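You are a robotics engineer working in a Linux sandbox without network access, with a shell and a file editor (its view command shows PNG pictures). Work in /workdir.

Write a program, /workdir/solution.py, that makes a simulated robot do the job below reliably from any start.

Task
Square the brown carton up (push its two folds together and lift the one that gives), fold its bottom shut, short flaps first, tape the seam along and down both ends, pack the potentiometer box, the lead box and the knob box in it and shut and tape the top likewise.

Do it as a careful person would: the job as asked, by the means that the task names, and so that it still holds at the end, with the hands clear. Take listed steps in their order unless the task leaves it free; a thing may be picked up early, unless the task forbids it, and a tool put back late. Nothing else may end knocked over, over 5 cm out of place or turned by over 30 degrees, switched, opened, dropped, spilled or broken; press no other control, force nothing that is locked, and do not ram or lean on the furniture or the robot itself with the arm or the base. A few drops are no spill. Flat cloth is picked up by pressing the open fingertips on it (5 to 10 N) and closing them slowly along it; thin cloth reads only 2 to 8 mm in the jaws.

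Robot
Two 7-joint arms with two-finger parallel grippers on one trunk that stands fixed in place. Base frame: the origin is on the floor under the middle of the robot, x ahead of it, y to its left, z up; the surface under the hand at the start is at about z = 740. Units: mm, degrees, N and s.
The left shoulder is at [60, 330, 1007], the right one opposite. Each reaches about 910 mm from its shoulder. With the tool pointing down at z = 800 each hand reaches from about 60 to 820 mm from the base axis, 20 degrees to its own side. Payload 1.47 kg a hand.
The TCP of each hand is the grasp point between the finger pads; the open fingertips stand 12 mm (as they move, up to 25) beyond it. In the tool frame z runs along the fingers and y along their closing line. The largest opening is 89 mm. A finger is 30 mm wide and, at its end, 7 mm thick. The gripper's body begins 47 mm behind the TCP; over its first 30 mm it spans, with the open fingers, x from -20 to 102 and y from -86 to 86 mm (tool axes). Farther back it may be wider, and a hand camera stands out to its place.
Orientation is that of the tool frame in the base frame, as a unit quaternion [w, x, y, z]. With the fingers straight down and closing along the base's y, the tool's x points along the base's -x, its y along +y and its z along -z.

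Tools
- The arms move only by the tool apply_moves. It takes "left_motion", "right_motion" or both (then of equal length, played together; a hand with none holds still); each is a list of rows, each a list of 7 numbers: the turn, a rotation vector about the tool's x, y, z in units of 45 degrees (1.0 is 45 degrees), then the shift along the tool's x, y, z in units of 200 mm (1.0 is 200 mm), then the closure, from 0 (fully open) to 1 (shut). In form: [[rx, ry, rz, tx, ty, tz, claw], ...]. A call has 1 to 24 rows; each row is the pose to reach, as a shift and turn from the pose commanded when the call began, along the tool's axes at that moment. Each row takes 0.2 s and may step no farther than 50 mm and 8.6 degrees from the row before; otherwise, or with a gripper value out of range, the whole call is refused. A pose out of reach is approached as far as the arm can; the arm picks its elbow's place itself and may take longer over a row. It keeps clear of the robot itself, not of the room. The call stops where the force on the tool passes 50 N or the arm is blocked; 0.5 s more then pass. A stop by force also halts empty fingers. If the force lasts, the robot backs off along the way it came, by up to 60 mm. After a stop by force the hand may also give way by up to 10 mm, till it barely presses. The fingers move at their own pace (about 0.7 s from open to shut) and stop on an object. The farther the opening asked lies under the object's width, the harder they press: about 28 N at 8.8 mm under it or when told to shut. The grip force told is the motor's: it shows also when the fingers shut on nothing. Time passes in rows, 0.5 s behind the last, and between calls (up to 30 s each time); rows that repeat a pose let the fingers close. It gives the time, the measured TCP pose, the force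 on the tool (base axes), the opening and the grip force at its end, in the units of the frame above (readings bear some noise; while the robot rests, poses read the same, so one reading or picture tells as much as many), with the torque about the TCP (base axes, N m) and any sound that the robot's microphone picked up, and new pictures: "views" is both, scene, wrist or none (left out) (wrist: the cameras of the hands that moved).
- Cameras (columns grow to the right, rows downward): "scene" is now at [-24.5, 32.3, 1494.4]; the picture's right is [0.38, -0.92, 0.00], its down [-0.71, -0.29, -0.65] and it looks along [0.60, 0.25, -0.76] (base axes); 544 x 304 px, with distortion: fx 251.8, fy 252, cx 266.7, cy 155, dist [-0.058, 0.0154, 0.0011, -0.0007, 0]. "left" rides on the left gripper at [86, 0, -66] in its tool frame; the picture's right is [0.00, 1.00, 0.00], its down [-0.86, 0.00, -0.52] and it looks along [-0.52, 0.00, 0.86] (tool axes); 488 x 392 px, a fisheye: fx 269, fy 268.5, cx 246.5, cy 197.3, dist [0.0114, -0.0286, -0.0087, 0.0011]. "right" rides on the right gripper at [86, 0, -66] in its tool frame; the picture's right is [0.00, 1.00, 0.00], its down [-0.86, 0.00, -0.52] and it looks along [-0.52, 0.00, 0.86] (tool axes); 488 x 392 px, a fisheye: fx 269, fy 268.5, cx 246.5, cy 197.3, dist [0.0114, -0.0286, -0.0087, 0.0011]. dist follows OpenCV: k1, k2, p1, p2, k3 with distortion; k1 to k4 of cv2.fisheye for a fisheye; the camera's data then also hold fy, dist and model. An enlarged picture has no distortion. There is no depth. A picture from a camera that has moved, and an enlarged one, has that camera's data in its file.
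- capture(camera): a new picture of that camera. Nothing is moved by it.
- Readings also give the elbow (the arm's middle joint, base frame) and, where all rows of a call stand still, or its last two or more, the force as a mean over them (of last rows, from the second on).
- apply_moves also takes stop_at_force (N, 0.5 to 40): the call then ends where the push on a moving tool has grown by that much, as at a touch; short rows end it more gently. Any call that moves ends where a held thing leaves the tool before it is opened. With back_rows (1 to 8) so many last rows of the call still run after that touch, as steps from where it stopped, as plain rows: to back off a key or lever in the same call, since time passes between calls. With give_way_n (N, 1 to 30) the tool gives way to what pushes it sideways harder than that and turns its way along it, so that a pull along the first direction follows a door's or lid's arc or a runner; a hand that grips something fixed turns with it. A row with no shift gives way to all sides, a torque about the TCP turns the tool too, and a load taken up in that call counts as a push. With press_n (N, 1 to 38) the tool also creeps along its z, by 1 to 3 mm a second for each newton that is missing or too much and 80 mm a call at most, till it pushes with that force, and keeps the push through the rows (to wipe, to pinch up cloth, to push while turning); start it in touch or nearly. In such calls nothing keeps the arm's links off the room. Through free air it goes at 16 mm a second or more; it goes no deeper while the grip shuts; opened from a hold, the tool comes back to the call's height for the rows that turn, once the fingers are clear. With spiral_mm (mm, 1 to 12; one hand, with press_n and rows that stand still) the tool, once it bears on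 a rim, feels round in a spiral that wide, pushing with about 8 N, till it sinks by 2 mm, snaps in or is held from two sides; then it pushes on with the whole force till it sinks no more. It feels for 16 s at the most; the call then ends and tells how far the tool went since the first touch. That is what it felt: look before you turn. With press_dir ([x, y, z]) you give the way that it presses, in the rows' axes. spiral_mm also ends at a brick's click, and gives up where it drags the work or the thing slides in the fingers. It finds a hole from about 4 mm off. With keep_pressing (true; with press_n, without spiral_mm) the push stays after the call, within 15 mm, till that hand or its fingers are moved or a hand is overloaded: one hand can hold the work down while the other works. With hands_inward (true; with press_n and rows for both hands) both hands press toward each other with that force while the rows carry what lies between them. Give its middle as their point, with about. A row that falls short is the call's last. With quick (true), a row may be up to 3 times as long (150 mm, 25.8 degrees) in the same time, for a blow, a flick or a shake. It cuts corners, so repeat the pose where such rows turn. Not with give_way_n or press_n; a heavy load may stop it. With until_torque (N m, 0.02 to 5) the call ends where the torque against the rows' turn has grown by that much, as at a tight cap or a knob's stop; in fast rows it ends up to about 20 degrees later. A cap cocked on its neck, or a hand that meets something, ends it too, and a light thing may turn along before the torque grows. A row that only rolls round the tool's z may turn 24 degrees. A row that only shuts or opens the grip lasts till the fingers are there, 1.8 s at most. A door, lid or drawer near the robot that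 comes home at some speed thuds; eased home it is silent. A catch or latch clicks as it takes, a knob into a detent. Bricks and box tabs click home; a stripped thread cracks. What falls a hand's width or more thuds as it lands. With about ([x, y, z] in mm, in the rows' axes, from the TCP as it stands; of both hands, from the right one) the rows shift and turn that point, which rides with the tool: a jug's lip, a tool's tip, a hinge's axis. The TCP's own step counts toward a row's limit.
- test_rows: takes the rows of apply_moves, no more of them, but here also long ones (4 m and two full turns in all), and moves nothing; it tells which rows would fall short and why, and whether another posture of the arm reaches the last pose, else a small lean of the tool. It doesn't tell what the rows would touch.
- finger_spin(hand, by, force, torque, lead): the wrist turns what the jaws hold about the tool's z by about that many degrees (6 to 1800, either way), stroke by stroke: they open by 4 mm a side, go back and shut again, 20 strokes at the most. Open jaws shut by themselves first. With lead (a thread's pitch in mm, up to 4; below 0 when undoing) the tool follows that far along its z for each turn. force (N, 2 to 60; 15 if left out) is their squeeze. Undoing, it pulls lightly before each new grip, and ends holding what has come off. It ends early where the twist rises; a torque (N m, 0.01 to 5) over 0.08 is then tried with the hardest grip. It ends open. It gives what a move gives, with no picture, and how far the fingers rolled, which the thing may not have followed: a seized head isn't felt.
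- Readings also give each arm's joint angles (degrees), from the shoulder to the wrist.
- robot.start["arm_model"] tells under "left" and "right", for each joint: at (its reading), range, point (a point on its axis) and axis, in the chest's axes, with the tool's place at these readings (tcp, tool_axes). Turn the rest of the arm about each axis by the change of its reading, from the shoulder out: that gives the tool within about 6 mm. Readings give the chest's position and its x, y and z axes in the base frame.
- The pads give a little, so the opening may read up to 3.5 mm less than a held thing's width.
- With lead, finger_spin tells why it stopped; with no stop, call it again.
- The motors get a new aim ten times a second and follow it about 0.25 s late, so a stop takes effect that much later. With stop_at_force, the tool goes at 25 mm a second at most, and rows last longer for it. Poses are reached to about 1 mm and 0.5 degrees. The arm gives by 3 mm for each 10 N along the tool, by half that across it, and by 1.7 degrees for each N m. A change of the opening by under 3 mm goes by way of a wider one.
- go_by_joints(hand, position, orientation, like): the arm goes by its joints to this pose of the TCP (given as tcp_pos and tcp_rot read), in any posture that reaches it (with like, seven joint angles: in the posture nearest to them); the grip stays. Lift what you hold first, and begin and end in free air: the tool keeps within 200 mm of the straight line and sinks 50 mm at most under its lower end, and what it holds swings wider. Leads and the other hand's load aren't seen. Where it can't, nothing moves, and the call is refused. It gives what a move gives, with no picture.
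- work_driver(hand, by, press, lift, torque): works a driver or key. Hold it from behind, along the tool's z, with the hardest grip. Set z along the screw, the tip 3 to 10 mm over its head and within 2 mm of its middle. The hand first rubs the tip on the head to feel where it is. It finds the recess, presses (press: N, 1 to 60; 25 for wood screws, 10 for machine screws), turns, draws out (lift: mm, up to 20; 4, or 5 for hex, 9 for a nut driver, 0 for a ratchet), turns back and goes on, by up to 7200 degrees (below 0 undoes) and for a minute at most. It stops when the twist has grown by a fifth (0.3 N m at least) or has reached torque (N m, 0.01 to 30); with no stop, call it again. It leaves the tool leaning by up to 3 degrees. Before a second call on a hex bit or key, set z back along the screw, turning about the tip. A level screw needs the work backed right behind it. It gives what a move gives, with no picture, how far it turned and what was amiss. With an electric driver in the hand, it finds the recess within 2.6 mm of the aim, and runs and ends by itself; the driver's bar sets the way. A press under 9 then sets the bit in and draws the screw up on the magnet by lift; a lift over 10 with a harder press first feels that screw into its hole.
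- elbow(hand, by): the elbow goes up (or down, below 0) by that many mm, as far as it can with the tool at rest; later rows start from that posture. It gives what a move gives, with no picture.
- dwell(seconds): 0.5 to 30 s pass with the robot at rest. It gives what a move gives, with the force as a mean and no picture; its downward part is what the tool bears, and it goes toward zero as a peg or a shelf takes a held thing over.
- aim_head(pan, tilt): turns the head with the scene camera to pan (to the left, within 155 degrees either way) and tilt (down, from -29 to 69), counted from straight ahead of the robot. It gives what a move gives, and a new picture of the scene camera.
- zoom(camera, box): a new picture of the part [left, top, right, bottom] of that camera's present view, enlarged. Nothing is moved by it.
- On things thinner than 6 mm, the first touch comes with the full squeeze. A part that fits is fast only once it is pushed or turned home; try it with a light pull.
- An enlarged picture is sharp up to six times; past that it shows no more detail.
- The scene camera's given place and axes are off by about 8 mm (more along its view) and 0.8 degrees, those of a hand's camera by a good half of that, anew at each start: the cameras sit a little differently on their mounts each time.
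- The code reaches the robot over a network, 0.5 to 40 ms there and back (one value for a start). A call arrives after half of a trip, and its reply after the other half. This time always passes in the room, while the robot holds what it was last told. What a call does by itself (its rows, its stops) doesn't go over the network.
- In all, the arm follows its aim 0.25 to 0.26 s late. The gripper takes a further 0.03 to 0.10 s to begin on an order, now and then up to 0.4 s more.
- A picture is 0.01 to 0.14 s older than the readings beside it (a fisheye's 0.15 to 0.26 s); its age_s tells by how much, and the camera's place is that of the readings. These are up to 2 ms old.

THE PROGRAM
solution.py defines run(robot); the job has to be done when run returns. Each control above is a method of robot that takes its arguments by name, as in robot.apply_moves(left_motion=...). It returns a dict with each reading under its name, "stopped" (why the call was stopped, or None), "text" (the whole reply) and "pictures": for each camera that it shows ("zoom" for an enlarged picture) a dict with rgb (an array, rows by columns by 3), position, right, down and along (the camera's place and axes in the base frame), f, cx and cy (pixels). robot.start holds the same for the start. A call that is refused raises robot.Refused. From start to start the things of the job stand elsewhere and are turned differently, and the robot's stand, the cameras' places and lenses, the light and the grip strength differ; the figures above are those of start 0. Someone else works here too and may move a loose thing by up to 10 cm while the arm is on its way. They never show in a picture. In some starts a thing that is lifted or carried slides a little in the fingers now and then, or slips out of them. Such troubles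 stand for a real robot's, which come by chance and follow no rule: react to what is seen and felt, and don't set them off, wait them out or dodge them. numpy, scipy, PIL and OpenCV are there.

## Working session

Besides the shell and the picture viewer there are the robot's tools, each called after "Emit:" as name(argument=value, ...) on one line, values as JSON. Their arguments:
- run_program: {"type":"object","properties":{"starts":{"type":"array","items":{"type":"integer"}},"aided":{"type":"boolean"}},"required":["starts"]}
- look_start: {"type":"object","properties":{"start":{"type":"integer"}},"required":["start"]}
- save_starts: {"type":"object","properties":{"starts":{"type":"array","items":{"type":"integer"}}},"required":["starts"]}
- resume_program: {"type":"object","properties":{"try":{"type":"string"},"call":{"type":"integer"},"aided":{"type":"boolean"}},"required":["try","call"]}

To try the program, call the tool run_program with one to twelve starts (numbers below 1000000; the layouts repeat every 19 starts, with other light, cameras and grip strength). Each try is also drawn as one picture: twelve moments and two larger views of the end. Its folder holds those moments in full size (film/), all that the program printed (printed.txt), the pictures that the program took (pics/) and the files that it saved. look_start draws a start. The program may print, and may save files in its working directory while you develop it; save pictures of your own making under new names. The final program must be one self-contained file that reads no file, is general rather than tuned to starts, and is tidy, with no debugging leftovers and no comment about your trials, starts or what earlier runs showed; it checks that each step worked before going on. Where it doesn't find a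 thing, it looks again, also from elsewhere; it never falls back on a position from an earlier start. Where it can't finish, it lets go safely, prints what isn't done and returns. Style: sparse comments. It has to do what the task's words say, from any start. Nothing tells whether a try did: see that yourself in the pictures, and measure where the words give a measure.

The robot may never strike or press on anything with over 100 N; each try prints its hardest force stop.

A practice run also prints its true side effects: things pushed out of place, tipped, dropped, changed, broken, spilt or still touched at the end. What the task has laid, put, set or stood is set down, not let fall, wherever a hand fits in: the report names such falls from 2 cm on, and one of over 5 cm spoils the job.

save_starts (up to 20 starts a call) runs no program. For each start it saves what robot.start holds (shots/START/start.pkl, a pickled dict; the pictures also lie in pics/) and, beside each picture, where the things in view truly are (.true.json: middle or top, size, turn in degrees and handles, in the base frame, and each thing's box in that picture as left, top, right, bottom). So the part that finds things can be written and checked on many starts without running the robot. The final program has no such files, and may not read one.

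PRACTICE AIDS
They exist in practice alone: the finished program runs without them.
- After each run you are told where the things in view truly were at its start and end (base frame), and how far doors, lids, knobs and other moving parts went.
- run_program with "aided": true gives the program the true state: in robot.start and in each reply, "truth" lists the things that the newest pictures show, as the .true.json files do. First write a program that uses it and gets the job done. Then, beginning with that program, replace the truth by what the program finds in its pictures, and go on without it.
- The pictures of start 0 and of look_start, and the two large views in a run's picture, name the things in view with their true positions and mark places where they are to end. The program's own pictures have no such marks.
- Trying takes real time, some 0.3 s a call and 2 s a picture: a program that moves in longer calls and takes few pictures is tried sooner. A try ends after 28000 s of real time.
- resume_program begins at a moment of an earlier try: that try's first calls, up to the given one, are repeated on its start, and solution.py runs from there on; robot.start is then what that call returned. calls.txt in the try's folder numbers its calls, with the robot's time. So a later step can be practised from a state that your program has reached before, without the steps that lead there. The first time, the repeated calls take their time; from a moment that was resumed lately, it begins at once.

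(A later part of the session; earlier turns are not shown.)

```bash
cd /workdir; cat dev/job2.py
```

```text
    def fold_short(self, deepest):
        """Bends the short upper flaps in by deepest; they spring back to little over half of that."""
        A = self.arms
        self.see_standing()

        def at(a, off=0.0, up=0.0):
            lean = np.interp(a, [110, 165], [0.1, 0])
            return {h: on_flap(112 * s * X + (47 + up) * Z, s * X, a, np.interp(a, [0, 90], [64, 53]),
                               tool((0.12 + lean - lean * s) * X - 0.12 * s * Y - Z, s * X), off) for h, s in SIDE.items()}
        clear = {h: moved(w, 60 * SIDE[h] * Y + 20 * Z) for h, w in at(0, 0, 45).items()}
        F = self.approach(both(at(0, 18, 45), at(0, 18, 28), at(90), at(deepest), clear), self.middle)
        A.move(frame=F, **both(at(0, 15), *[at(a) for a in np.arange(0, 111, 10)]), stop_at_force=20)
        self.flaps[:2] = 0.55 * deepest
        A.play(frame=F, **both(*[at(a) for a in np.linspace(112, deepest, 9)]), stop_at_force=10)
        state(self, "short"); snap(self)
        A.call("dwell", seconds=3)
        A.move(frame=F, **both(*[at(a) for a in np.linspace(deepest - 10, 0.5 * deepest, 7)], at(0.5 * deepest, 0, 30), at(0, 0, 45), clear))
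        self.stand_back()
        self.see_standing((12, 12, 5, 5))
        if self.flaps[:2].min() < 40:
            raise Failed("the short flaps aren't folded")

    def fold_long(self):
        """Folds the long flaps, which spring back to about half-way. They jam on the edges of short flaps that
        stand proud, so such flaps are held down, first by a hand and then by the first long flap."""
        A = self.arms
        self.see_standing((1, 1, 15, 15))
        in_turn, self.proud = self.proud, True
        by_hand = in_turn and self.flaps[2:].max() < 25
        start = [long_flap(0, max(-self.flaps[2:].min(), 0), up) for up in (65, 42, 0)]
        arc = both(start[2], *[long_flap(a) for a in np.linspace(0, 98, 14)], long_flap(98))
        paths = both(*start, long_flap(90), long_flap(0, 15, 65))
        hold = [on_tips([0, 36, z], leaning(Y, 6), 89) for z in (190, 140, 85, 43)]
        if by_hand:
            paths["left"] = [*hold, hold[0], *paths["left"]]
        F = self.approach(paths, self.middle)
        if by_hand:
            A.move(frame=F, left=hold[2:], mm=15, stop_at_force=20)
            A.move(frame=F, right=arc["right"], stop_at_force=18)
            state(self, "tucked"); snap(self)
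            A.move(frame=F, left=hold[2::-1] + paths["left"][5:7], mm=30)
            A.move(frame=F, left=arc["left"], stop_at_force=18)
        elif in_turn:
            for h in HANDS[::1 if self.flaps[2] > self.flaps[3] else -1]:
                A.move(frame=F, **{h: arc[h]}, stop_at_force=18)
        else:
            A.move(frame=F, **arc, stop_at_force=16)
        self.flaps[:] = 90, 90, 45, 45
        state(self, "long"); snap(self)
        A.move(frame=F, **both(*[long_flap(a) for a in (80, 70, 60, 50, 40)], long_flap(0, 15, 65)))
        self.stand_back()
        self.see_standing((1, 1, 15, 15))
        if self.flaps[2:].min() < 28:
            raise Failed("the long flaps aren't folded")

    def shut(self, deepest):
        self.attempt(self.fold_short, deepest)
        self.proud = deepest < 150
        self.attempt(self.fold_long, tries=4)

    def hand_for(self, gun):
        """The right hand's pose that puts the held gun at a frame."""
        origin, axes = self.held or GRIP
        R = gun[1] @ axes.T
        return gun[0] - R @ origin, R

    def see_gun(self):
        """The gun's pose, the model that it fits and, if it stands on its edge, the side that its hub is on."""
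        E = self.eyes
        pose, share = E.measure("gun", gun_model, self.gun)
        if share > SURE["gun"]:
            note(self, "tape gun", np.r_[pose, 0, 0, 1])
            return pose, gun_model, 0
        for cameras in (("scene", "right"), ("right",), ("scene",), ("left",)):
            pics, fits = [E.look(camera) for camera in cameras], []
            for model, side in GUN_POSES:
                for rough, _ in likely_places(pics, "gun", model, self.gun, ALL_ROUND):
                    fits += [(score, pose, model, side) for pose, score in likely_places(pics, "gun", model, rough, range(-30, 31, 5))
                             if score > 0.37 and any(shows(pic, "red", placed(model, pose)[1].mean(0)) for pic in pics)]
            if fits:
                _, rough, model, side = max(fits, key=lambda found: found[0])
                pose, share = max((E.measure("gun", model, rough, camera=camera) for camera in cameras), key=lambda found: found[1])
                note(self, "    %s %s tape gun" % (cameras, sorted({(round(float(f[0]), 2), GUN_POSES.index(f[2:])) for f in fits})[::-1][:5]), np.r_[rough, pose, 100 * share])
                return pose if share > 0.2 else rough, model, side
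        raise Failed("the tape gun can't be seen")

    def tidy_gun(self):
        """Gives the gun's pose once it lies in its place, hub up."""
        for _ in range(10):
            self.stand_back()
            gun, model, side = self.see_gun()
            if model is gun_model:
                moved_by_others = not self.astray and not alike(gun, self.gun, 25)
                if moved_by_others and self.arms.plan("right", self.gun_way(gun), -50)[0] < 120:
                    self.gun = gun
                if alike(gun, self.gun, 25):
                    self.astray = False
                    return gun
            self.astray = True
            self.see_standing()
            if side:
                self.topple_gun(np.vstack(placed(model, gun)), frame_at(gun)[1], side)
            elif model is upset_gun_model and alike(gun, self.clearing, 30):
                self.right_gun(gun)
            else:
                b, goal = (-17, self.gun) if model is gun_model else (17, self.clearing)
                try:
                    self.drag_gun(gun, b, goal)
                except Failed:
                    where(self)
                    self.withdraw()
                    self.pull_gun(framed(frame_at(gun), ([35.5, 0, 58],))[0])
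        raise Failed("the tape gun isn't back in its place")

    def stances(self, point, along):
        """Hands and tool axes for closing across a direction at a point, the upright ones first."""
        away = unit(point - frame_at(self.carton, point[2] - TABLE)[0])
        for lean, h, camera in itertools.product((0, 15, 30, -15), HANDS[::-1], (along, -along)):
            inward = unit((self.arms.chain[h].point[0] - point) * [1, 1, 0])
            yield h, leaning(camera, 0, math.tan(math.radians(lean)) * (inward if lean > 0 else -away))

    def gap_to(self, points):
        """How far the points stay off the standing carton and the room under its splayed flaps."""
        origin, axes = frame_at(self.carton)
        half = 80 + 76 * math.sin(math.radians(max(-self.flaps[2:].min(), 0)))
        high = self.middle + 54 + 75 * math.cos(math.radians(np.abs(self.flaps).min()))
        return (np.abs((points - origin) @ axes) - [114, half, high]).max(1).min()

    def take_hold(self, what, ways):
        """Of the (hand, waypoints from a grip on), takes the first that the arm follows well and clear of the carton,
        and shuts the hand at its grip."""
        A = self.arms
        for h, (grip, *way) in ways:
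            path = [drawn_back(grip, 110), grip, *way]
            hand = np.vstack([np.r_[HAND * [1, 1 - 0.4 * grip[2], 1], WRIST] @ w[1].T + w[0] for w in path])
            if self.gap_to(hand) > 0 and hand[:, 2].min() > TABLE + 35 and A.plan(h, from_above(path))[0] < 150:
                note(self, "reach " + h, np.r_[len(way), grip[1][:, 2] * 10])
                A.prepare(h, from_above(path))
                A.hover(**{h: [path[0], drawn_back(grip, 60)]})
                A.move(**{h: [grip]}, mm=5, stop_at_force=10)
                A.move(**{h: [(*grip[:2], 1.0)] * 2})
                state(self, "pinched")
                return h, [w[:2] for w in way]
        raise Failed(f"the {what} lies out of reach")

    def pull(self, what, top, by, stances, kept=1.0):
        """Presses the shut fingertips on a thing's top and slides it along the table; the hand keeps that share of its lean."""
        A = self.arms

        def sliding(R):
            end = on_tips(top + by, tool(R[:, 2] * [kept, kept, 1], R[:, 0]), 0)
            return on_tips(top + 4 * Z, R, 0), end, drawn_back(end, 120)
        h, way = self.take_hold(what, ((h, sliding(R)) for h, R in stances))
        A.play(**{h: [(None,)] * 8 + way[:1]}, mm=12, press_n=9, press_dir=(-A.cmd[h][1][2]).tolist())
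        state(self, "pulled")
        A.forget(h)
        A.move(**{h: [drawn_back(A.cmd[h], 120)]})

    def topple_gun(self, corners, axes, side):
        """Takes a gun that stands on its edge by its top and tips it over, if it can be onto its plate."""
        top = corners[corners[:, 2] > corners[:, 2].max() - 20].mean(0)

        def tipping(R, hub):
            grip, edge = on_tips(top - 25 * Z, R, 89), np.r_[top[:2], TABLE] - 27 * hub
            way = [framed((edge, turn(np.cross(hub, Z), a)), moved(grip, -edge)) for a in range(0, 46, 9)]
            return way + [drawn_back(way[-1], 60), (way[-1][0] + 160 * Z, R)]
        h, way = self.take_hold("tape gun", ((h, tipping(R, s * axes[:, 1])) for s in (side, -side) for h, R in self.stances(top, axes[:, 0])))
        self.arms.play(**{h: way[:-2]}, stop_at_force=15)
        self.arms.forget(h)
        self.arms.move(**{h: [(None, None, 0.0)] * 3 + way[-2:]}, mm=10)

    def drag_gun(self, gun, b, goal):
        """Slides the gun by its handle, which lies at b, out from the carton and towards a pose, as far as a hand can follow."""
        A, (origin, axes), yaw = self.arms, frame_at(gun), gun[2] + wrapped(goal[2] - gun[2])
        leftmost = origin[1] + (block((-153, 155), (-62, 62), (0,)) @ axes[1]).max()
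        clear = gun - max(leftmost - self.carton[1] + 100, 0) * Y * (gun[1] > goal[1] + 40)
        via = self.clearing if abs(yaw - gun[2]) > 30 else goal
        stops = [gun, clear, np.r_[via[:2], gun[2]], np.r_[via[:2], yaw], np.r_[goal[:2], yaw]]
        frames = [frame_at(pose) for p, q in zip(stops, stops[1:]) for pose in np.linspace(p, q, 1 + math.ceil(np.abs((q - p) * [1, 1, 2]).max() / 25))[1:]]

        def slide(a, R, share):
            grip = on_tips(np.array([a, b, 10.0]), axes.T @ R, 55)
            way = [framed(frame, moved(grip, 3 * Z)) for frame in frames[:math.ceil(share * len(frames))]]
            return [framed((origin, axes), grip), *way, moved(way[-1], 120 * Z)]
        h, way = self.take_hold("tape gun", ((h, slide(a, R, share)) for share in (1, 0.65, 0.4, 0.2)
                                             for h, R in self.stances(origin, axes[:, 0]) for a in (-85, -130, -56)))
        if A.width(h) > 15:
            A.play(**{h: way[:-1]}, stop_at_force=15, holding=True)
        state(self, "dragged")
        A.forget(h)
        A.move(**{h: [(None, None, closure(55))] * 3 + [(A.cmd[h][0] + 120 * Z,)]}, mm=20)

    def pull_gun(self, top):
        """Slides the gun by the top of its roll out from the carton, or else nearer."""
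        by = (self.carton[1] - 240 - top[1]) * Y if top[1] > self.carton[1] - 200 else np.r_[self.clearing[:2] - top[:2], 0]
        self.pull("tape gun", top, by * min(160 / np.linalg.norm(by), 1), [*self.stances(top, -Y), *self.stances(top, X)])

    def right_gun(self, gun):
        """Rolls an upset gun sideways just over the table, well past its edge, and lets it settle as the open hand rolls back."""
        A, axes = self.arms, frame_at(gun)[1]
        grip = self.hand_for(frame_at(beside(gun, 34)))
        above, near = moved(grip, axes @ [20, 0, 130]), moved(grip, axes @ [-30, 0, 40])
        parts = np.vstack([drum(90, -26, 56, (-29, 29)), drum(197, 34, 14, (-29, 29)), block((-98,), (-11, 11), (-15, 15))])

        def rolled(t, up):
            Q = turn(Y, 36 * t) @ turn(X, 145 * t)
            return np.r_[grip[0][:2], TABLE + up - (parts @ Q[2]).min()], axes @ Q @ axes.T @ grip[1]
        way = [rolled(t, 15) for t in np.linspace(0, 1, 16)]
        A.prepare("right", [above, grip, *way], wrist=-50)
        A.hover(right=[(*near, closure(60))])
        A.move(right=[grip], mm=5, stop_at_force=10)
        A.move(right=[(*grip, 1.0)] * 2)
        state(self, "right gun pinched")
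        if abs(A.width("right") - 22) > 4:
            raise Failed("the upset tape gun can't be gripped")
        A.move(right=way, mm=10, deg=5, holding=True, stop_at_force=25)
        A.play(right=[rolled(1, -12)], mm=3, stop_at_force=3, holding=True)
        state(self, "touched %.0f" % (A.pos("right") - way[-1][0])[2]); peep(self, "scene")
        A.forget("right")
        A.move(right=[(None, None, 0.0)] * 4 + [rolled(t, 0) for t in np.linspace(1, 0.2, 13)] + [moved(near, 20 * Z), above], mm=20, deg=6)
        peep(self, "scene")
        A.jump_upright("right", READY["right"], OUTWARD["right"], 15)

    def gun_way(self, gun):
        """The hand's way down to the lying gun and up with it, forward so that the wrist stays off the shoulder."""
        F = frame_at(gun)
        p, R = self.hand_for(F)
        return [(p + F[1] @ by, R) for by in ([70, 0, 100], [12, 0, 42], [0, 0, 0], [10, 0, 25], [60, 0, 65])] + GUN_WAY + [self.hand_for(ON_SHOW)]

    def grip_gun(self):
        """Grips the gun, and gives the way up."""
        A = self.arms
        for _ in range(4):
            gun = self.tidy_gun()
            above, near, grip, *up = way = self.gun_way(gun)
            A.prepare("right", way, wrist=-50)
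            A.hover(right=[(*near, closure(60))])
            if self.unmoved("gun", gun_model, gun, ("right", "scene")):
                A.move(right=[grip], mm=5, stop_at_force=10)
                A.move(right=[(*grip, 1.0)] * 2)
                state(self, "gripped")
                if abs(A.width("right") - 22) < 4:
                    self.held, self.astray = GRIP, True
                    return up
                A.move(right=[(*grip, closure(60))] * 2 + [near])
            A.move(right=[above])
        raise Failed("the tape gun can't be gripped")

    def pick_gun(self):
        A, way = self.arms, self.grip_gun()
        A.move(right=way[:1], mm=10, holding=True)
        A.hover(right=way[1:] + way[-1:] * 2, mm=30, deg=6, holding=True)
        A.forget("right")
        self.shown = A.joints("right")
        self.check_grip()

    def check_grip(self):
        """Measures how the gun has slid and turned between the pads."""
        A, E = self.arms, self.eyes

        def held(v):
            return turn(Y, v[2]) @ GRIP[0] + GRIP[1] @ [v[0], 0, v[1]], turn(Y, v[2]) @ GRIP[1]

        def solids(v):
            origin, axes = framed(A.pose("right"), held(v))[:2]
            return [s @ axes.T + origin for s in gun_model()]
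        pic = E.close_up(solids([0, 0, 0]), 40)
        values, share = fit([colour(pic, "gun")], lambda v: [[project(pic, s) for s in solids(v)]], np.zeros(3), [10, 3, 4], REACHES)
        note_grip(self, pic, solids(values), values, share, held(values))
        if share > 0.15:
            # the plate hides the root of the handle, which draws the fit towards the nose
            self.held = held(values - [3.4, 0, 0])

    def put_gun(self):
        A = self.arms
        _, _, (p, R), *way = self.gun_way(self.gun)
        if self.shown is not None:
            A.move(right=way[-1:], mm=30, deg=6, holding=True)
            A.jump("right", *way[-1], self.shown)
            A.move(right=GUN_WAY[::-1], mm=30, deg=6, holding=True)
        A.hover(right=way[1::-1], mm=30, deg=6, holding=True)
        A.play(right=[(p + 8 * Z, R), (p - 10 * Z, R)], mm=3, stop_at_force=4, holding=True)
        state(self, "gun down %.1f" % (A.pos("right") - p)[2])
        self.release_gun()

    def release_gun(self):
        A = self.arms
        self.held = self.shown = None
        A.sync("right")
        p, R = A.cmd["right"]
        away = np.clip(HIGH - p[2], 40, 110) * Z + 70 * R[:, 2] * [1, 1, 0] * (p[2] < 800)
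        A.move(right=[(p, R, closure(60))] * 3 + [(p + 40 * Z + 0.15 * away * [1, 1, 0],), (p + away, R, 0.0)], mm=20)
        A.jump_upright("right", READY["right"], OUTWARD["right"], 15)

    def lay_tape(self):
        """Rolls the tape up the far wall, along the seam and down the near wall."""
        A = self.arms
        if self.astray:
            self.tidy_gun()
        self.straighten(18)
        self.pick_gun()
        lean, upright, rest = leaning(X, -35), tool(-Z, X), self.flaps[2:].min()

        def hold(a, press=0.0):
            return on_tips([-60, 0, 53 + 54 * math.cos(math.radians(a)) - press], lean, min(154 - 108 * math.sin(math.radians(a)), 89))

        def back(x, y, z):
            return np.array([x + 15, y, z + tip(89)]), upright, 0.0
        aside = [moved(hold(90), [-15, 0, 40]), moved(hold(90), [-15, 150, 90])]
        behind = [back(60, 170, 150), back(122, 120, 110), back(122, 0, 90), back(122, 0, 10)]
        F = self.approach({"left": [moved(hold(rest), 90 * Z), moved(hold(rest), 30 * Z), hold(90), *aside]}, self.middle)
        A.move(frame=F, left=[moved(hold(rest), 10 * Z), *[hold(a) for a in np.linspace(rest, 90, 6)], hold(90, 5)], mm=8, stop_at_force=25)
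        state(self, "held"); snap(self)
        run = TapeRun(self, F)
        try:
            run.come_in()
            run.roll((113.7, TAIL, 0, 3, 88))
            for z in (TAIL, 24, 42):
                run.roll((113.7, z, 0, 5, 88))
            run.roll((113.7, 48.8, 0, 5, 88), (113.7, 48.8, 30, 5, 87), (110, 52.8, 60, 5, 86))
            run.roll((110, 52.8, 90, 6, 85), (105, 52.8, 90, 6, 84))
            for x in (85, 60, 35):
                run.roll((x, 52.8, 90, 7, 82))
            if "rip" not in A.heard:
                raise Failed("no tape comes off the roll")
            self.flaps[:] = 90
            A.move(frame=F, left=aside)
            self.stand_back("left")
            for x, phi in ((10, 74), (-15, 64), (-40, 54), (-65, 46), (-85, 42)):
                run.roll((x, 52.8, 90, 6, phi))
            A.prepare("left", from_above([framed(F, w) for w in behind]))
            A.hover(frame=F, left=behind[:3])
            begun = self.shows_tape(self.eyes.look("left"), F, [114, 0, 16], [114, 0, 40])
            A.move(frame=F, left=[behind[3], back(114, 0, 10)], mm=10)
            state(self, "backed"); snap(self)
            run.offset[0] = min(run.offset[0] + 2, 1)
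            run.roll((-100, 52.8, 90, 4.5, 42))
            run.roll((-110, 52.8, 90, 4, 42), (-110, 52.8, 120, 4, 42))
            run.roll((-113.7, 48.8, 150, 4, 42))
            run.roll((-113.7, 48.8, 180, 4, 42), (-113.7, 44, 180, 4, 42))
            for z in (36, 26, 16):
                run.roll((-113.7, z, 180, 4.5, 42))
            self.laid = begun
            run.finish()
        finally:
            run.leave()
        A.back_out("left")
        self.stand_back("left")
        self.put_gun()

    def tape(self):
        if not self.laid:
            self.lay_tape()
        begun, self.laid = self.laid, False
        self.see_standing((1, 1, 10, 10))
        if self.flaps[2:].min() < 60:
            raise Failed("the tape doesn't hold the flaps down")
        pic, F = self.eyes.close_up(placed(lambda: self.shape, self.carton), 10), frame_at(self.carton, self.middle)
        if not (begun and self.shows_tape(pic, F, [-102, 0, 53], [102, 0, 53]) and self.shows_tape(pic, F, [-114, 0, 16], [-114, 0, 40])):
            raise Failed("the tape can't be seen all along the seam and down both ends")

    def shows_tape(self, pic, frame, start, end):
        """Whether a line on the carton is of a deeper brown than the card on both sides of it."""
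        line = np.linspace(start, end, 25)
        tints = [sample(pic["tint"], project(pic, (line + y * Y) @ frame[1].T + frame[0])[None])[0, :, :2].sum(1) for y in (-42, -8, 8, 42)]
        contrast = np.minimum(tints[1] - tints[0], tints[2] - tints[3])
        note_tape(self, pic, frame, line, contrast)
        return np.mean(contrast > 0.25) > 0.85

    def seal(self):
        try:
            self.attempt(self.tape, tries=6)
        finally:
            self.attempt(self.tidy_gun)
```

```bash
cd /workdir; cat dev/job3.py; cat dev/dev.py | head -70
```

```text
    def splay(self):
        """Bends the long top flaps outward, so that the hand fits in."""
        A = self.arms
        self.see_standing((5, 5, 15, 15))

        def spread(a, off=0.0, up=0.0):
            return {h: on_flap(77 * s * Y + (51 + up) * Z, -s * Y, a, np.interp(a, [0, 70], [62, 52]), leaning(s * Y, 27), off)
                    for h, s in SIDE.items()}
        F = self.approach(both(spread(0, -50, 110), spread(0, 14, 50), spread(75), spread(35, 0, 90)), ON_BOTTOM)
        A.move(frame=F, **both(spread(0, 14), *[spread(a) for a in np.linspace(0, 75, 11)]), stop_at_force=20)
        state(self, "splayed"); snap(self)
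        self.flaps[2:] = -40
        A.call("dwell", seconds=12)
        A.move(frame=F, **both(*[spread(a) for a in (65, 55, 45, 35)], spread(35, 0, 90)))
        self.stand_back()
        self.see_standing((5, 5, 15, 15))
        if self.flaps[2:].max() > -30:
            raise Failed("the top flaps don't stay open")

    def box_way(self, box, height):
        """The best of the grips on a box, the way round that it goes into the carton, and the hand's gap to the carton."""
        A, options = self.arms, []
        inward = unit(np.r_[A.chain["left"].point[0][:2] - box[:2], 0])
        for flip in (0, 180):
            B = frame_at(box + [0, 0, flip])
            for lean in (0, 5, 10, 15):
                tilt = turn(B[1][:, 0], -lean * np.sign(inward @ B[1][:, 1]))
                p, R, _ = framed((B[0] + 25 * Z, tilt @ B[1]), moved(box_grip(height), -25 * Z))
                hand = HAND @ R.T + p
                gap = self.gap_to(hand * [1, 1, 0] + TABLE * Z)
                crowding = max(hand[:, 1].max() - max(WALL, box[1] + 70), 0) + max(25 - gap, 0)
                for yaw in (90, -90):
                    inside = framed(frame_at(self.carton + [0, 0, yaw]), box_grip(height))
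                    way = [(p + 190 * Z, R), (p, R), (p + 210 * Z, R), moved(inside, 215 * Z), inside]
                    options.append((A.plan("left", from_above(way))[0] + 2 * crowding + 4 * lean, way, yaw, gap))
                if min(option[0] for option in options[-2:]) < 40 + 2 * crowding:
                    break
        return min(options, key=lambda option: option[0])[1:]

    def shows_inside(self, hue):
        rim = lattice(np.r_[-105:106:3], np.r_[-70:71:3], 100) @ frame_at(self.carton)[1].T + frame_at(self.carton)[0]
        pic = self.eyes.close_up([rim.reshape(-1, 3)], 10, "left")
        note(self, "inside " + hue, [100.0 * float(plan_view(pic, colour(pic, hue), rim).mean())])
        return plan_view(pic, colour(pic, hue), rim).mean() > 0.02

    def pull_box(self, name, top):
        """Slides a box out to the left that lies too near the carton for the hand."""
        origin, axes = frame_at(self.carton)
        x, y, _ = (top - origin) @ axes
        away = [np.tan(np.radians([ahead * np.sign(x), aside, 0])) for ahead in (0, 20) for aside in (20, 32, 44)]
        stances = [("left", leaning(s * X, 0, axes @ a)) for a in away for s in (1, -1)]
        self.pull(name, top + 8 * axes[:, 1], np.clip(225 - y, 40, 180) * axes[:, 1], stances, 0.3)
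        self.stand_back()
        self.see_standing()

    def grip_box(self, name):
        """Grips a box, and gives its height and the way round that it goes into the carton."""
        A, hue = self.arms, BOXES[name]
        for _ in range(5):
            *box, height = self.see(name, hue, box_model, (500, 300, 0, 46), [5], turns=range(-90, 90, 10), known=False)
            height = 40 if height < 46 else 52
            box = self.eyes.measure(hue, lambda: box_model(height), box, camera=self.eyes.camera)[0]
            way, yaw, gap = self.box_way(box, height)
            note(self, "box gap", np.r_[box, height, gap])
            if gap < -8:
                self.pull_box(name, np.r_[box[:2], TABLE + height])
                continue
            above, grip = way[:2]
            A.prepare("left", from_above(way))
            A.hover(left=[(*above, closure(80)), moved(grip, 60 * Z)])
            A.move(left=[moved(grip, 36 * Z)], mm=12)
            if self.unmoved(hue, lambda: box_model(height), box, ("left", "scene")):
                A.move(left=[grip], mm=5, stop_at_force=8)
                A.move(left=[(*grip, 1.0)] * 2)
                state(self, "gripped")
                if abs(A.width("left") + height - 91) < 4:
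                    self.box = grip
                    return height, yaw
                A.move(left=[(*grip, closure(80))] * 2)
            A.move(left=[above])
            self.stand_back()
        raise Failed(f"the {name} can't be gripped")

    def put_box(self):
        """Sets the held box back where it was taken from."""
        A = self.arms
        A.move(left=[moved(self.box, (max(A.pos("left")[2] - self.box[0][2], 30)) * Z), moved(self.box, 30 * Z)], mm=30, holding=True)
        A.play(left=[moved(self.box, -8 * Z)], mm=3, stop_at_force=3, holding=True)
        A.move(left=[(None, None, closure(80))] * 3 + [moved(self.box, 150 * Z)], mm=20)

    def pack(self, name, x, floor):
        """Lays a box across the carton, x from its middle and with its underside floor over the table."""
        A = self.arms
        self.see_standing()
        if self.shows_inside(BOXES[name]):
            return
        height, yaw = self.grip_box(name)

        def inside(share, up):
            return framed(frame_at(self.carton), framed(([share * x, 0, floor + up], turn(Z, yaw)), box_grip(height)))
        try:
            A.move(left=[moved(self.box, 30 * Z)], mm=10, holding=True)
            A.hover(left=[moved(self.box, 210 * Z), inside(0.8, 215 - floor)], mm=30, holding=True)
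            if not self.unmoved("brown", lambda: self.shape, self.carton, ("scene", "left")):
                A.move(left=[(READY["left"] - 100 * Z,)], mm=30, holding=True)
                self.see_standing()
                A.hover(left=[inside(0.8, 215 - floor)], mm=30, holding=True)
        finally:
            A.forget("left")
        A.move(left=[inside(0.8, 65), inside(1, 50), inside(1, 28)], mm=8, stop_at_force=10, holding=True)
        state(self, "in"); peep(self, "left")
        A.play(left=[inside(1, -10)], mm=3, stop_at_force=4, holding=True)
        state(self, "down %.1f" % (A.pos("left") - inside(1, 0)[0])[2])
        A.move(left=[(None, None, closure(99 - height))] * 3 + [inside(1, 35), inside(0.8, 55), inside(0.8, 190 - floor)], mm=15)
        self.box = None
        self.stand_back()
        self.see_standing()
        if not self.shows_inside(BOXES[name]):
            raise Failed(f"the {name} can't be seen in the carton")

    def fill(self):
        self.attempt(self.splay)
        for name, x, floor in zip(BOXES, (36, -38, 0), (7, 7, 47)):
            self.attempt(self.pack, name, x, floor, tries=5)


import builtins
LOG = open("log.txt", "w", buffering=1)


def print(*a):
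    builtins.print(*a, file=LOG)
    if str(a[0]).startswith(("Trouble", "FAILED", "== end", "The ")) and "dev drop" not in str(a[0]):
        builtins.print(" ".join(map(str, a))[:150])


def note_tape(job, pic, frame, line, contrast):
    print("tape at", line[0], "min %.2f med %.2f share %.2f" % (contrast.min(), np.median(contrast), np.mean(contrast > 0.15)))
    im = pic["rgb"].copy()
    for y in (-42, -8, 8, 42):
        for u, v in project(pic, (line[::4] + y * Y) @ frame[1].T + frame[0]):
            cv2.circle(im, (int(u), int(v)), 0, (0, 255, 0))
    cv2.imwrite("tape_%03d_%d.png" % (job.count[0], line[0][0]), im[..., ::-1])


def note(job, tag, values):
    T = truth(job.arms) if job.arms.now.get("truth") else {}
    s = ""
    if "carton" in tag and "brown carton" in T and "brown carton back wall" in T:
        a, b = (np.array(T[n]["centre"]) for n in ("brown carton", "brown carton back wall"))
        s = " true %s front %s yaw %s" % ((a + b) / 2, a[:2], T["brown carton"]["yaw"])
    if "carton" in tag:
        s += "".join(" %s=%.0f" % ("".join(w[0] for w in n.split()[2:]), t["now"]) for n, t in sorted(T.items()) if "now" in t and (t["now"] or "wall" in n))
    for n in T:
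        if "carton" not in tag and tag in n:
            s = " true %s %s %s" % (T[n]["centre"], T[n].get("yaw"), T[n].get("handles", ""))
    print("%s %s%s [%.2f]" % (tag, np.round(values, 1).tolist(), s, getattr(job.eyes, "share", 0)))


def state(job, tag):
    A = job.arms
    print("  %s t=%.0f" % (tag, A.now["clock"]), *["%s e%s F%s w%.0f" % (h[0], np.round(A.pos(h) - A.cmd[h][0]).astype(int).tolist(), A.force(h).tolist(), A.width(h)) for h in HANDS])


def where(job):
    import traceback
    print("    at", " ".join("%s:%d" % (f.name, f.lineno) for f in traceback.extract_tb(__import__("sys").exc_info()[2])[1:]), "call", job.count[0]); state(job, "trouble")
    if job.carton is not None:
        F = frame_at(job.carton)
        print("    hands in carton's frame", *[np.round(F[1].T @ (job.arms.pos(h) - F[0])) for h in HANDS])
    for c in ("scene", *HANDS):
        cv2.imwrite("trouble_%03d_%s.png" % (job.count[0], c), job.arms.call("capture", camera=c)["pictures"][c]["rgb"][..., ::-1])


def peep(job, c):
    cv2.imwrite("peep_%03d_%s.png" % (job.count[0], c), job.arms.call("capture", camera=c)["pictures"][c]["rgb"][..., ::-1])


def dev_run(robot, stages, saved=None):
    import pickle, base64, zlib, traceback
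    job = Job(robot)
    job.count = count = [0]
    call = job.arms.call
    def counted(name, **kw):
        count[0] += 1
        return call(name, **kw)
    job.arms.call = counted
    match = job.eyes.match
    def matched(pic, hue, model, *a, **kw):
        v, share = match(pic, hue, model, *a, **kw); job.eyes.share = share
        cv2.imwrite("fit_%03d.png" % count[0], overlay(pic, placed(model, v))[..., ::-1])
        return v, share
    job.eyes.match = matched
    if saved:
```

```bash
cd /workdir; cat dev/job.py
```

```text
def side_grip(point, n, d, width=60, lean=26):
    """Pose that lays the edges of both fingertips on a wall with outward normal n, coming along d."""
    R = tool(math.cos(math.radians(lean)) * d - math.sin(math.radians(lean)) * n, n)
    return point - R @ [-15, 0, tip(width)], R, closure(width)


def leaning(side, out, along=np.zeros(3)):
    """Fingers down with the camera towards side, the hand leaning that way by out degrees."""
    return tool(-Z - math.tan(math.radians(out)) * side - along, side)


def on_flap(hinge, n, angle, r, R, off=0.0):
    """Pose of a shut hand whose tip bears, from the side n, on a flap that is folded away by angle."""
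    a = math.radians(angle)
    e, m = math.cos(a) * Z - math.sin(a) * n, math.sin(a) * Z + math.cos(a) * n
    return hinge + r * e + (off + 1.75 + np.abs(m @ R) @ [15, 7, 0]) * m - tip(0) * R[:, 2], R, 1.0


def long_flap(angle, splay=None, up=0.0):
    """Both hands on the long flaps; with splay, clear of flaps that stand out by that angle."""
    off = 0.0 if splay is None else 76 * math.sin(math.radians(splay)) + 18
    up += 0.0 if splay is None else 76 * math.cos(math.radians(splay)) - 86
    return {h: on_flap(77 * s * Y + (51 + up) * Z, s * Y, angle, np.interp(angle, [0, 60, 90], [68, 52, 46]), leaning(s * Y, 27), off)
            for h, s in SIDE.items()}


def on_tips(point, R, width):
    """Pose with the middle between the fingertips over point and their lowest edge at its height."""
    return point + (np.abs(R[2]) @ [15, width / 2 + 7, 0]) * Z - tip(width) * R[:, 2], R, closure(width)


def box_grip(height):
    return np.array([-10, 0, height + 2.0]), leaning(X, -10)


def rolling_at(roller, phi):
    """The gun's frame with its roller there and its handle raised by phi from pointing at the robot."""
    axes = turn(Y, phi) @ np.column_stack([X, Z, -Y])
    return roller - axes @ ROLLER, axes


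def give(phi):
    """How far the held gun's roller yields to a force, in mm a newton."""
    axes = rolling_at(ROLLER, phi)[1]
    return axes @ np.diag([0.4, 2.2, 0]) @ axes.T


def moved(waypoint, by):
    return (waypoint[0] + by, *waypoint[1:])


def drawn_back(waypoint, mm):
    return moved(waypoint, -mm * waypoint[1][:, 2])


def beside(pose, y):
    return np.r_[framed(frame_at(pose), (y * Y,))[0][:2], pose[2]]


def both(*poses):
    return {h: [pose[h] for pose in poses] for h in HANDS}


def alike(a, b, within):
    return max(abs(a[0] - b[0]), abs(a[1] - b[1]), 2 * abs(wrapped(a[2] - b[2]))) < within


OUTWARD = {h: tool(-Z, s * Y) for h, s in SIDE.items()}
READY = {h: np.array([450, 270 * s, 1220.0]) for h, s in SIDE.items()}
ON_FLAPS, ON_END, ON_BOTTOM = 126.0, 113.7, 53.0
TAIL = 6
HAND = np.vstack([block((77, 108), (-13, 13), (-66,)), block((-15, 15), (-84, 84), (-60,)), block((-54,), (-15, 15), (-100,))])
WRIST = block((-45, 45), (-50, 50), (-150, -250))
ROLLER, BLADE = np.array([141.8, -51.5, 29]), np.array([129.3, -24.8, 29])
# the gun's frame in the hand's: held aslant, its handle's end bears on the gripper and can't sink
GRIP = leaning(X, -48).T @ [55, 17, -29] + 6 * Z, leaning(X, -48).T
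ON_SHOW = rolling_at(np.array([500, -230, 900]), 80)
GUN_WAY = [(np.array([540, -330, 850.0]), tool(X - 0.7 * Z, X)), (np.array([520, -330, 1010.0]), tool(-Z, X)),
           (np.array([500, -300, 1030.0]), tool(-Z, -Y))]
GUN_POSES = [(gun_model, 0), (upset_gun_model, 0), (edgewise_gun_model(1, -21), 1), (edgewise_gun_model(1, 50), 1), (edgewise_gun_model(-1, -7), -1)]
ALL_ROUND = range(-180, 180, 10)


class Job:
    def __init__(self, robot):
        self.arms = Arms(robot)
        self.eyes = Eyes(self.arms)
        self.carton = self.shape = self.place = self.clearing = self.gun = self.held = self.shown = self.box = None
        self.proud = self.astray = self.laid = False
        self.opening, self.skew, self.middle, self.flaps = 3.0, 0.0, ON_FLAPS, np.zeros(4)

    def attempt(self, step, *args, tries=3):
        for n in range(tries):
            try:
                if n:
                    self.withdraw()
                return step(*args)
            except Failed as error:
                trouble = error
                print(f"Trouble: {trouble}")
                where(self)
        self.withdraw()
        raise trouble

    def withdraw(self):
        """Takes both hands clear of the work, and sets down what they hold."""
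        A = self.arms
        if self.held is not None and A.width("right") < 15:
            self.release_gun()
        try:
            A.back_out(*HANDS)
        except Failed:
            A.shift(40 * Z, *HANDS, mm=5, stop_at_force=15)
        if self.box is not None and 30 < A.width("left") < 56:
            self.put_box()
        if self.held is not None and A.width("right") < 30:
            self.stand_back("left")
            self.put_gun()
        self.box = self.held = self.shown = None
        self.stand_back()

    def stand_back(self, *hands):
        A = self.arms
        hands = [h for h in hands or HANDS if np.linalg.norm(A.pos(h) - READY[h]) > 20]
        if hands:
            A.forget(*hands)
            A.move(**{h: [(A.cmd[h][0] + np.clip(HIGH - A.cmd[h][0][2], 0, 40) * Z,), (*overhead(A.cmd[h]), 0.0)] for h in hands})
        for h in hands[::-1]:
            A.jump_upright(h, READY[h], OUTWARD[h], 135 if h == "left" else 15)

    def see(self, what, hue, model, guess, spread=(), **kw):
        values = self.eyes.find(hue, model, guess, spread, **kw)
        if values is None:
            raise Failed(f"the {what} can't be seen as expected")
        note(self, what, values)
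        return values

    def see_carton(self, model, angles=(), spread=(), **kw):
        """Measures the carton's place and the model's angles, and gives these."""
        values = self.see("carton", "brown", model, np.r_[self.carton, angles], spread, **kw)
        self.carton, self.shape = values[:3], model(*values[3:])
        return values[3:]

    def see_standing(self, spread=5):
        """Measures the standing carton and its near, far, left and right upper flaps' angles."""
        self.carton[2] = wrapped(self.carton[2], 180)
        values = self.see_carton(standing_model(self.middle), np.r_[self.skew, self.flaps], np.r_[3, np.ones(4) * spread])
        self.skew, self.flaps = values[0], values[1:]

    def unmoved(self, hue, model, pose, cameras):
        for camera in cameras:
            values, share = self.eyes.measure(hue, model, pose, camera=camera)
            note(self, "unmoved? %s %.2f" % (camera, share), values - pose)
            if share > 0.25 and alike(values, pose, 6 if camera == "scene" else 10):
                return True
        return False

    def approach(self, paths, height=0.0):
        """Takes the hands to the second waypoints of paths by the carton, anew if it is moved meanwhile; gives its frame."""
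        A, steady = self.arms, False
        for _ in range(4):
            before, F = self.carton, frame_at(self.carton, height)
            for h, path in paths.items():
                A.prepare(h, from_above([framed(F, w) for w in path]))
            A.hover(frame=F, **{h: path[:2] for h, path in paths.items()})
            if steady or self.unmoved("brown", lambda: self.shape, before, ("scene", *paths)):
                return F
            A.move(frame=F, **{h: path[:1] for h, path in paths.items()})
            self.stand_back(*paths)
            self.see_carton(lambda: self.shape)
            steady = alike(before, self.carton, 5)
        raise Failed("the carton doesn't stay in its place")

    def survey(self):
        A, E = self.arms, self.eyes
        A.jump_upright("right", READY["right"], OUTWARD["right"], 15)
        # the left elbow swings over with the hand well inward, clear of the wall
        for first in (-45, 135):
            A.jump_upright("left", np.array([420, 90, 1150.0]), OUTWARD["left"], first)
        self.stand_back()
        A.call("aim_head", pan=0, tilt=52)
        for camera in ("scene", *HANDS):
            E.look(camera)
        for shift in (0, 50, -40):
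            spots = {"left": ([440, 130, 890], [400, 75, 1000]), "right": ([420, -250, 880], [380, -75, 1000])}
            shown = {h: [(p + shift * X, tool([0.3, -s, -0.9], [0.7, s, 0]), 0.0) for p in spots[h]] for h, s in SIDE.items()}
            for h in HANDS:
                A.prepare(h, from_above(shown[h]))
            views = []
            for k in range(2):
                A.move(**{h: [shown[h][k]] * 3 for h in HANDS})
                views += [(E.close_up(E.tips(h), 40), E.tips(h)) for h in HANDS]
            A.move(**{h: [(np.array([500, 190 * s, 980.0]), OUTWARD[h])] * 3 for h, s in SIDE.items()})
            for h in HANDS:
                E.calibrate(h, [(E.look(h), E.tips(h))])
            self.stand_back()
            if E.calibrate("scene", views):
                break
        else:
            raise Failed("the head's camera doesn't show the fingers")
        note(self, "cameras", np.r_[E.error["scene"], E.error["left"], E.error["right"]])
        self.carton = (480, 0, 0)
        self.see_carton(flat_model, turns=range(-80, 91, 5), known=False)
        self.carton = beside(self.carton, 76)
        self.gun = self.see("tape gun", "gun", gun_model, (520, -350, 0), turns=ALL_ROUND, known=False)
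        room = Room(E.look(), self.gun)
        self.place, self.clearing = room.work_place(), np.array([max(room.edge + 175, 550), -270, 0.0])
        note(self, "place", self.place)

    def make_room(self):
        """Slides the flat carton under the fingertips till there is room beside its folds."""
        A = self.arms
        for _ in range(2):
            way = Room(self.eyes.look(), self.gun).squaring_way(self.carton, self.place)
            if not way:
                return
            note(self, "slide to", way)

            def over(height):
                return {h: on_tips([0, 125 * s, 11 + height], OUTWARD[h], 60) for h, s in SIDE.items()}
            F = self.approach(both(over(125), over(45)))
            A.move(frame=F, **both(over(5)), mm=12)
            depth = -1.5
            while depth < 9 and min(A.force(h)[2] for h in HANDS) < 5:
                depth += 1.5
                A.move(frame=F, **both(*[over(-depth)] * 3))
            state(self, "pressed")
            poses = np.vstack([np.linspace(self.carton, way[0], 4), np.linspace(*way, 4)[1:]])
            A.move(**{h: [framed(frame_at(pose), w) for pose in poses] for h, w in over(-depth).items()}, mm=10, deg=2.5)
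            state(self, "slid")
            A.shift(40 * Z, *HANDS)
            self.stand_back()
            self.carton = way[-1]
            self.see_carton(flat_model)

    def pop_open(self):
        """Pushes the folds together and lifts the right one, which gives."""
        A = self.arms
        corner, claw = np.array([-15, 0, tip(70)]), closure(70)

        def left(y, z, lean=4):
            R = turn(X, -lean) @ OUTWARD["left"]
            return np.array([0, y, z]) - R @ corner, R, claw

        def right(point):
            R = turn(X, -6) @ OUTWARD["right"]
            return point - R @ corner, R, claw
        F = self.approach({"left": [left(193, 160), left(193, 75), left(189, 9, 14), left(197, 100, 14)], "right": [right([0, -193, z]) for z in (160, 75, 0)]})
        A.hover(frame=F, left=[left(193, 15)], right=[right([0, -193, 13.5])], mm=15, stop_at_force=12)
        A.move(frame=F, left=[left(193, 3), left(189, 3)], right=[right([0, -193, 1.5]), right([0, -173, 1.5])], mm=4)
        state(self, "pushed")
        A.move(frame=F, right=[right([0, y, z]) for y, z in ((-173, 21.5), (-149, 21.5), (-169, 31.5))], mm=4)
        state(self, "popped")
        hinge = np.array([0, -32, -6])
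        angles = np.linspace(20, 75, 12)
        A.move(frame=F, right=[right(hinge + 144 * rise(a)) for a in angles],
               left=[left(189, np.interp(a, [20, 75], [3, 9]), np.interp(a, [20, 75], [4, 14])) for a in angles], stop_at_force=15)
        state(self, "75")
        A.move(frame=F, right=[right(hinge + 150 * rise(a)) for a in (65, 55, 45, 40)] + [right(hinge + 150 * rise(40) + [0, -30, 40])])
        A.move(frame=F, left=[left(197, 12, 14), left(197, 100, 14)])
        self.carton, self.opening = beside(self.carton, 77), 25.0

    def overfold(self, start, seconds):
        """Hooks the upper right fold and holds the walls well past square, since they spring back."""
        A = self.arms
        H, slide = turn(X, 15) @ tool(-Z, X), 80 if start < 45 else 0

        def slid(a):
            return -slide * ramp(a, 42, 86) * Y

        def hook(a, down, y=0.0):
            return np.array([0, y - 109, 3 - down]) + 150 * rise(a) + slid(a) - H @ [0, 30, tip(60)], H, closure(60)

        def stop(a, off=0.0, up=0.0):
            R = turn(X, -np.interp(a, [50, 88], [14, 25])) @ OUTWARD["left"]
            return np.array([0, 112 + off, np.interp(a, [50, 88], [9, 26]) + up]) + slid(a) - R @ [-15, 0, tip(70)], R, closure(70)
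        if start < 70:
            F = self.approach({"left": [stop(20, 8, 140), stop(20, 8, 40), stop(20), stop(88), stop(88, 120, 220)],
                               "right": [hook(start, -140, -16), hook(start, -45, -16), hook(88, 8), hook(134, 19)]})
            A.move(frame=F, left=[stop(20, 8), stop(20, 2)], right=[hook(start, 9, -14)], mm=10)
            angles = np.linspace(start, 88, 16)
            A.move(frame=F, left=[stop(a) for a in angles], right=[hook(a, 8, np.interp(a, [30, 60], [9, 3])) for a in angles])
            state(self, "88")
            A.move(frame=F, right=[hook(88, 17)], mm=3)
            A.move(frame=F, left=[stop(88, 25, 40), stop(88, 120, 220)])
            self.stand_back("left")
        else:
            F = self.approach({"right": [hook(start, -120, -12), hook(start, -30, -12), hook(134, 19)]})
            A.move(frame=F, right=[hook(start, 6, -10), hook(start, 8), hook(88, 17)], mm=5)
        state(self, "press")
        A.play(frame=F, right=[hook(a, 19) for a in np.linspace(90, 134, 12)], stop_at_force=25)
        A.call("dwell", seconds=seconds)
        state(self, "peak")
        A.move(frame=F, right=[hook(a, 12) for a in np.linspace(130, 91, 8)] + [hook(91, 12), hook(91, -40)], mm=12)
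        self.carton, self.opening = beside(self.carton, -slide), 90.0

    def see_tube(self):
        """Measures the lying carton and how far it is opened."""
        for angle in (self.opening, 25, 88, 55, 3):
            values = self.eyes.find("brown", tube_model, np.r_[self.carton, angle], [25])
            if values is not None:
                note(self, "carton", values)
                self.carton, self.opening, self.shape = values[:3], values[3], tube_model(values[3])
                return
        raise Failed("the lying carton can't be seen as expected")

    def square(self):
        for _ in range(7):
            self.see_tube()
            if abs(self.opening - 90.5) < 4:
                return
            if self.opening < 12:
                self.carton = beside(self.carton, -76)
                self.see_carton(flat_model)
                self.make_room()
                self.pop_open()
            else:
                self.overfold(self.opening, 20 if self.opening < 80 else 10)
            self.stand_back()
        raise Failed("the carton doesn't stay square")

    def carry(self, height, n, half, d, path):
        """Squeezes the carton at that height between the walls that face n (in its frame), and takes it
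        through the (grip's middle, turn) waypoints that path gives for its frame onto the table."""
        A = self.arms

        def grips(gap, at=np.zeros(3), Q=np.eye(3)):
            return {h: side_grip(at + Q @ n * s * (half + gap), Q @ n * s, Q @ d) for h, s in SIDE.items()}

        def squeeze():
            return (A.force("left") - A.force("right")) @ F[1] @ n / 2

        def away(at, Q):
            return grips(40, at + 45 * Z - 45 * Q @ d, Q)
        F = frame_at(self.carton, height)
        ahead = [(F[1].T @ (at - F[0]), F[1].T @ Q) for at, Q in path(*F)]
        F = self.approach(both(grips(45, 100 * Z), grips(24), *[grips(0, *w) for w in ahead], away(*ahead[-1])), height)
        gap = 0.0
        A.move(frame=F, **both(*[grips(gap)] * 3), mm=5)
        while squeeze() < 8.5:
            gap -= np.clip((10.5 - squeeze()) / 2.2, 1, 4)
            if gap < -14:
                raise Failed("the carton isn't between the hands")
            A.move(frame=F, **both(*[grips(gap)] * 3))
        state(self, "squeezed %.1f" % gap)
        *way, (at, Q) = path(*F)
        A.move(**both(*[grips(gap, *w) for w in way], grips(gap, at + 10 * Z, Q)), mm=20)
        state(self, "carried")
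        A.play(**both(grips(gap, at - 7 * Z, Q)), mm=1.5, stop_at_force=3)
        state(self, "set %.1f" % (A.pos("left")[2] - grips(gap, at, Q)["left"][0][2]))
        A.move(**both(grips(4, at, Q), grips(22, at, Q)), mm=6)
        A.forget(*HANDS)
        A.move(**both(away(at, Q)))
        self.stand_back()

    def tip_over(self, half, heights, x):
        """Turns the carton a quarter turn, its near side up; heights are its middle's before, between and after."""
        self.see_carton(lambda: self.shape)
        end = np.array([x, 20, TABLE + heights[2]])

        def path(start, axes):
            yaw, way = rotvec(axes)[2], [(start + 20 * Z, axes)]
            for t in np.linspace(0, 1, 13)[1:]:
                at = start + (end - start) * t
                at[2] = max(at[2] + 20, TABLE + np.interp(t, [0, 0.25, 0.8, 1], np.repeat(heights, [1, 2, 1])))
                way.append((at, turn(Z, yaw * (1 - t)) @ turn(Y, 90 * t)))
            return way + [(end, way[-1][1])]
        self.carry(heights[0], Y, half, turn(Y, -35) @ -Z, path)
        self.carton = np.r_[end[:2], 0]

    def straighten(self, slack=12):
        """Turns the standing carton till its seam points at the robot, and sets it on the work place."""
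        for _ in range(5):
            self.see_standing((3, 3, 12, 12))
            yaw = self.carton[2]
            if abs(yaw) < slack / 3 and np.abs(self.carton[:2] - self.place).max() < slack:
                return
            n, half, by, place = Y, 78.7, -yaw, self.place
            if abs(yaw) > 52:
                n, half, by, place = np.sign(yaw) * X, 113.7, np.sign(yaw) * 43 - yaw, (490, 15)
            end = np.r_[place, TABLE + self.middle + 10]

            def path(start, axes):
                way = [(start + (end - start) * t + 12 * Z, turn(Z, by * t) @ axes) for t in np.linspace(0, 1, 7)]
                return way + [(end, way[-1][1])]
            self.carry(self.middle + 10, n, half, -Z, path)
            self.carton = np.r_[place, yaw + by]
        raise Failed("the carton doesn't stand straight")

    def stand_up(self):
        self.attempt(self.tip_over, 113.7, (78.7, 163, ON_FLAPS), 475)
        self.carton[2] = 90
        self.attempt(self.straighten)

    def turn_over(self):
        self.attempt(self.tip_over, 78.7, (ON_FLAPS, 182, ON_END), 490)
        self.shape = lying_model()
        self.attempt(self.tip_over, 78.7, (ON_END, 138, ON_BOTTOM + 8), 495)
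        self.middle, self.flaps = ON_BOTTOM, np.zeros(4)
        self.attempt(self.straighten)
```

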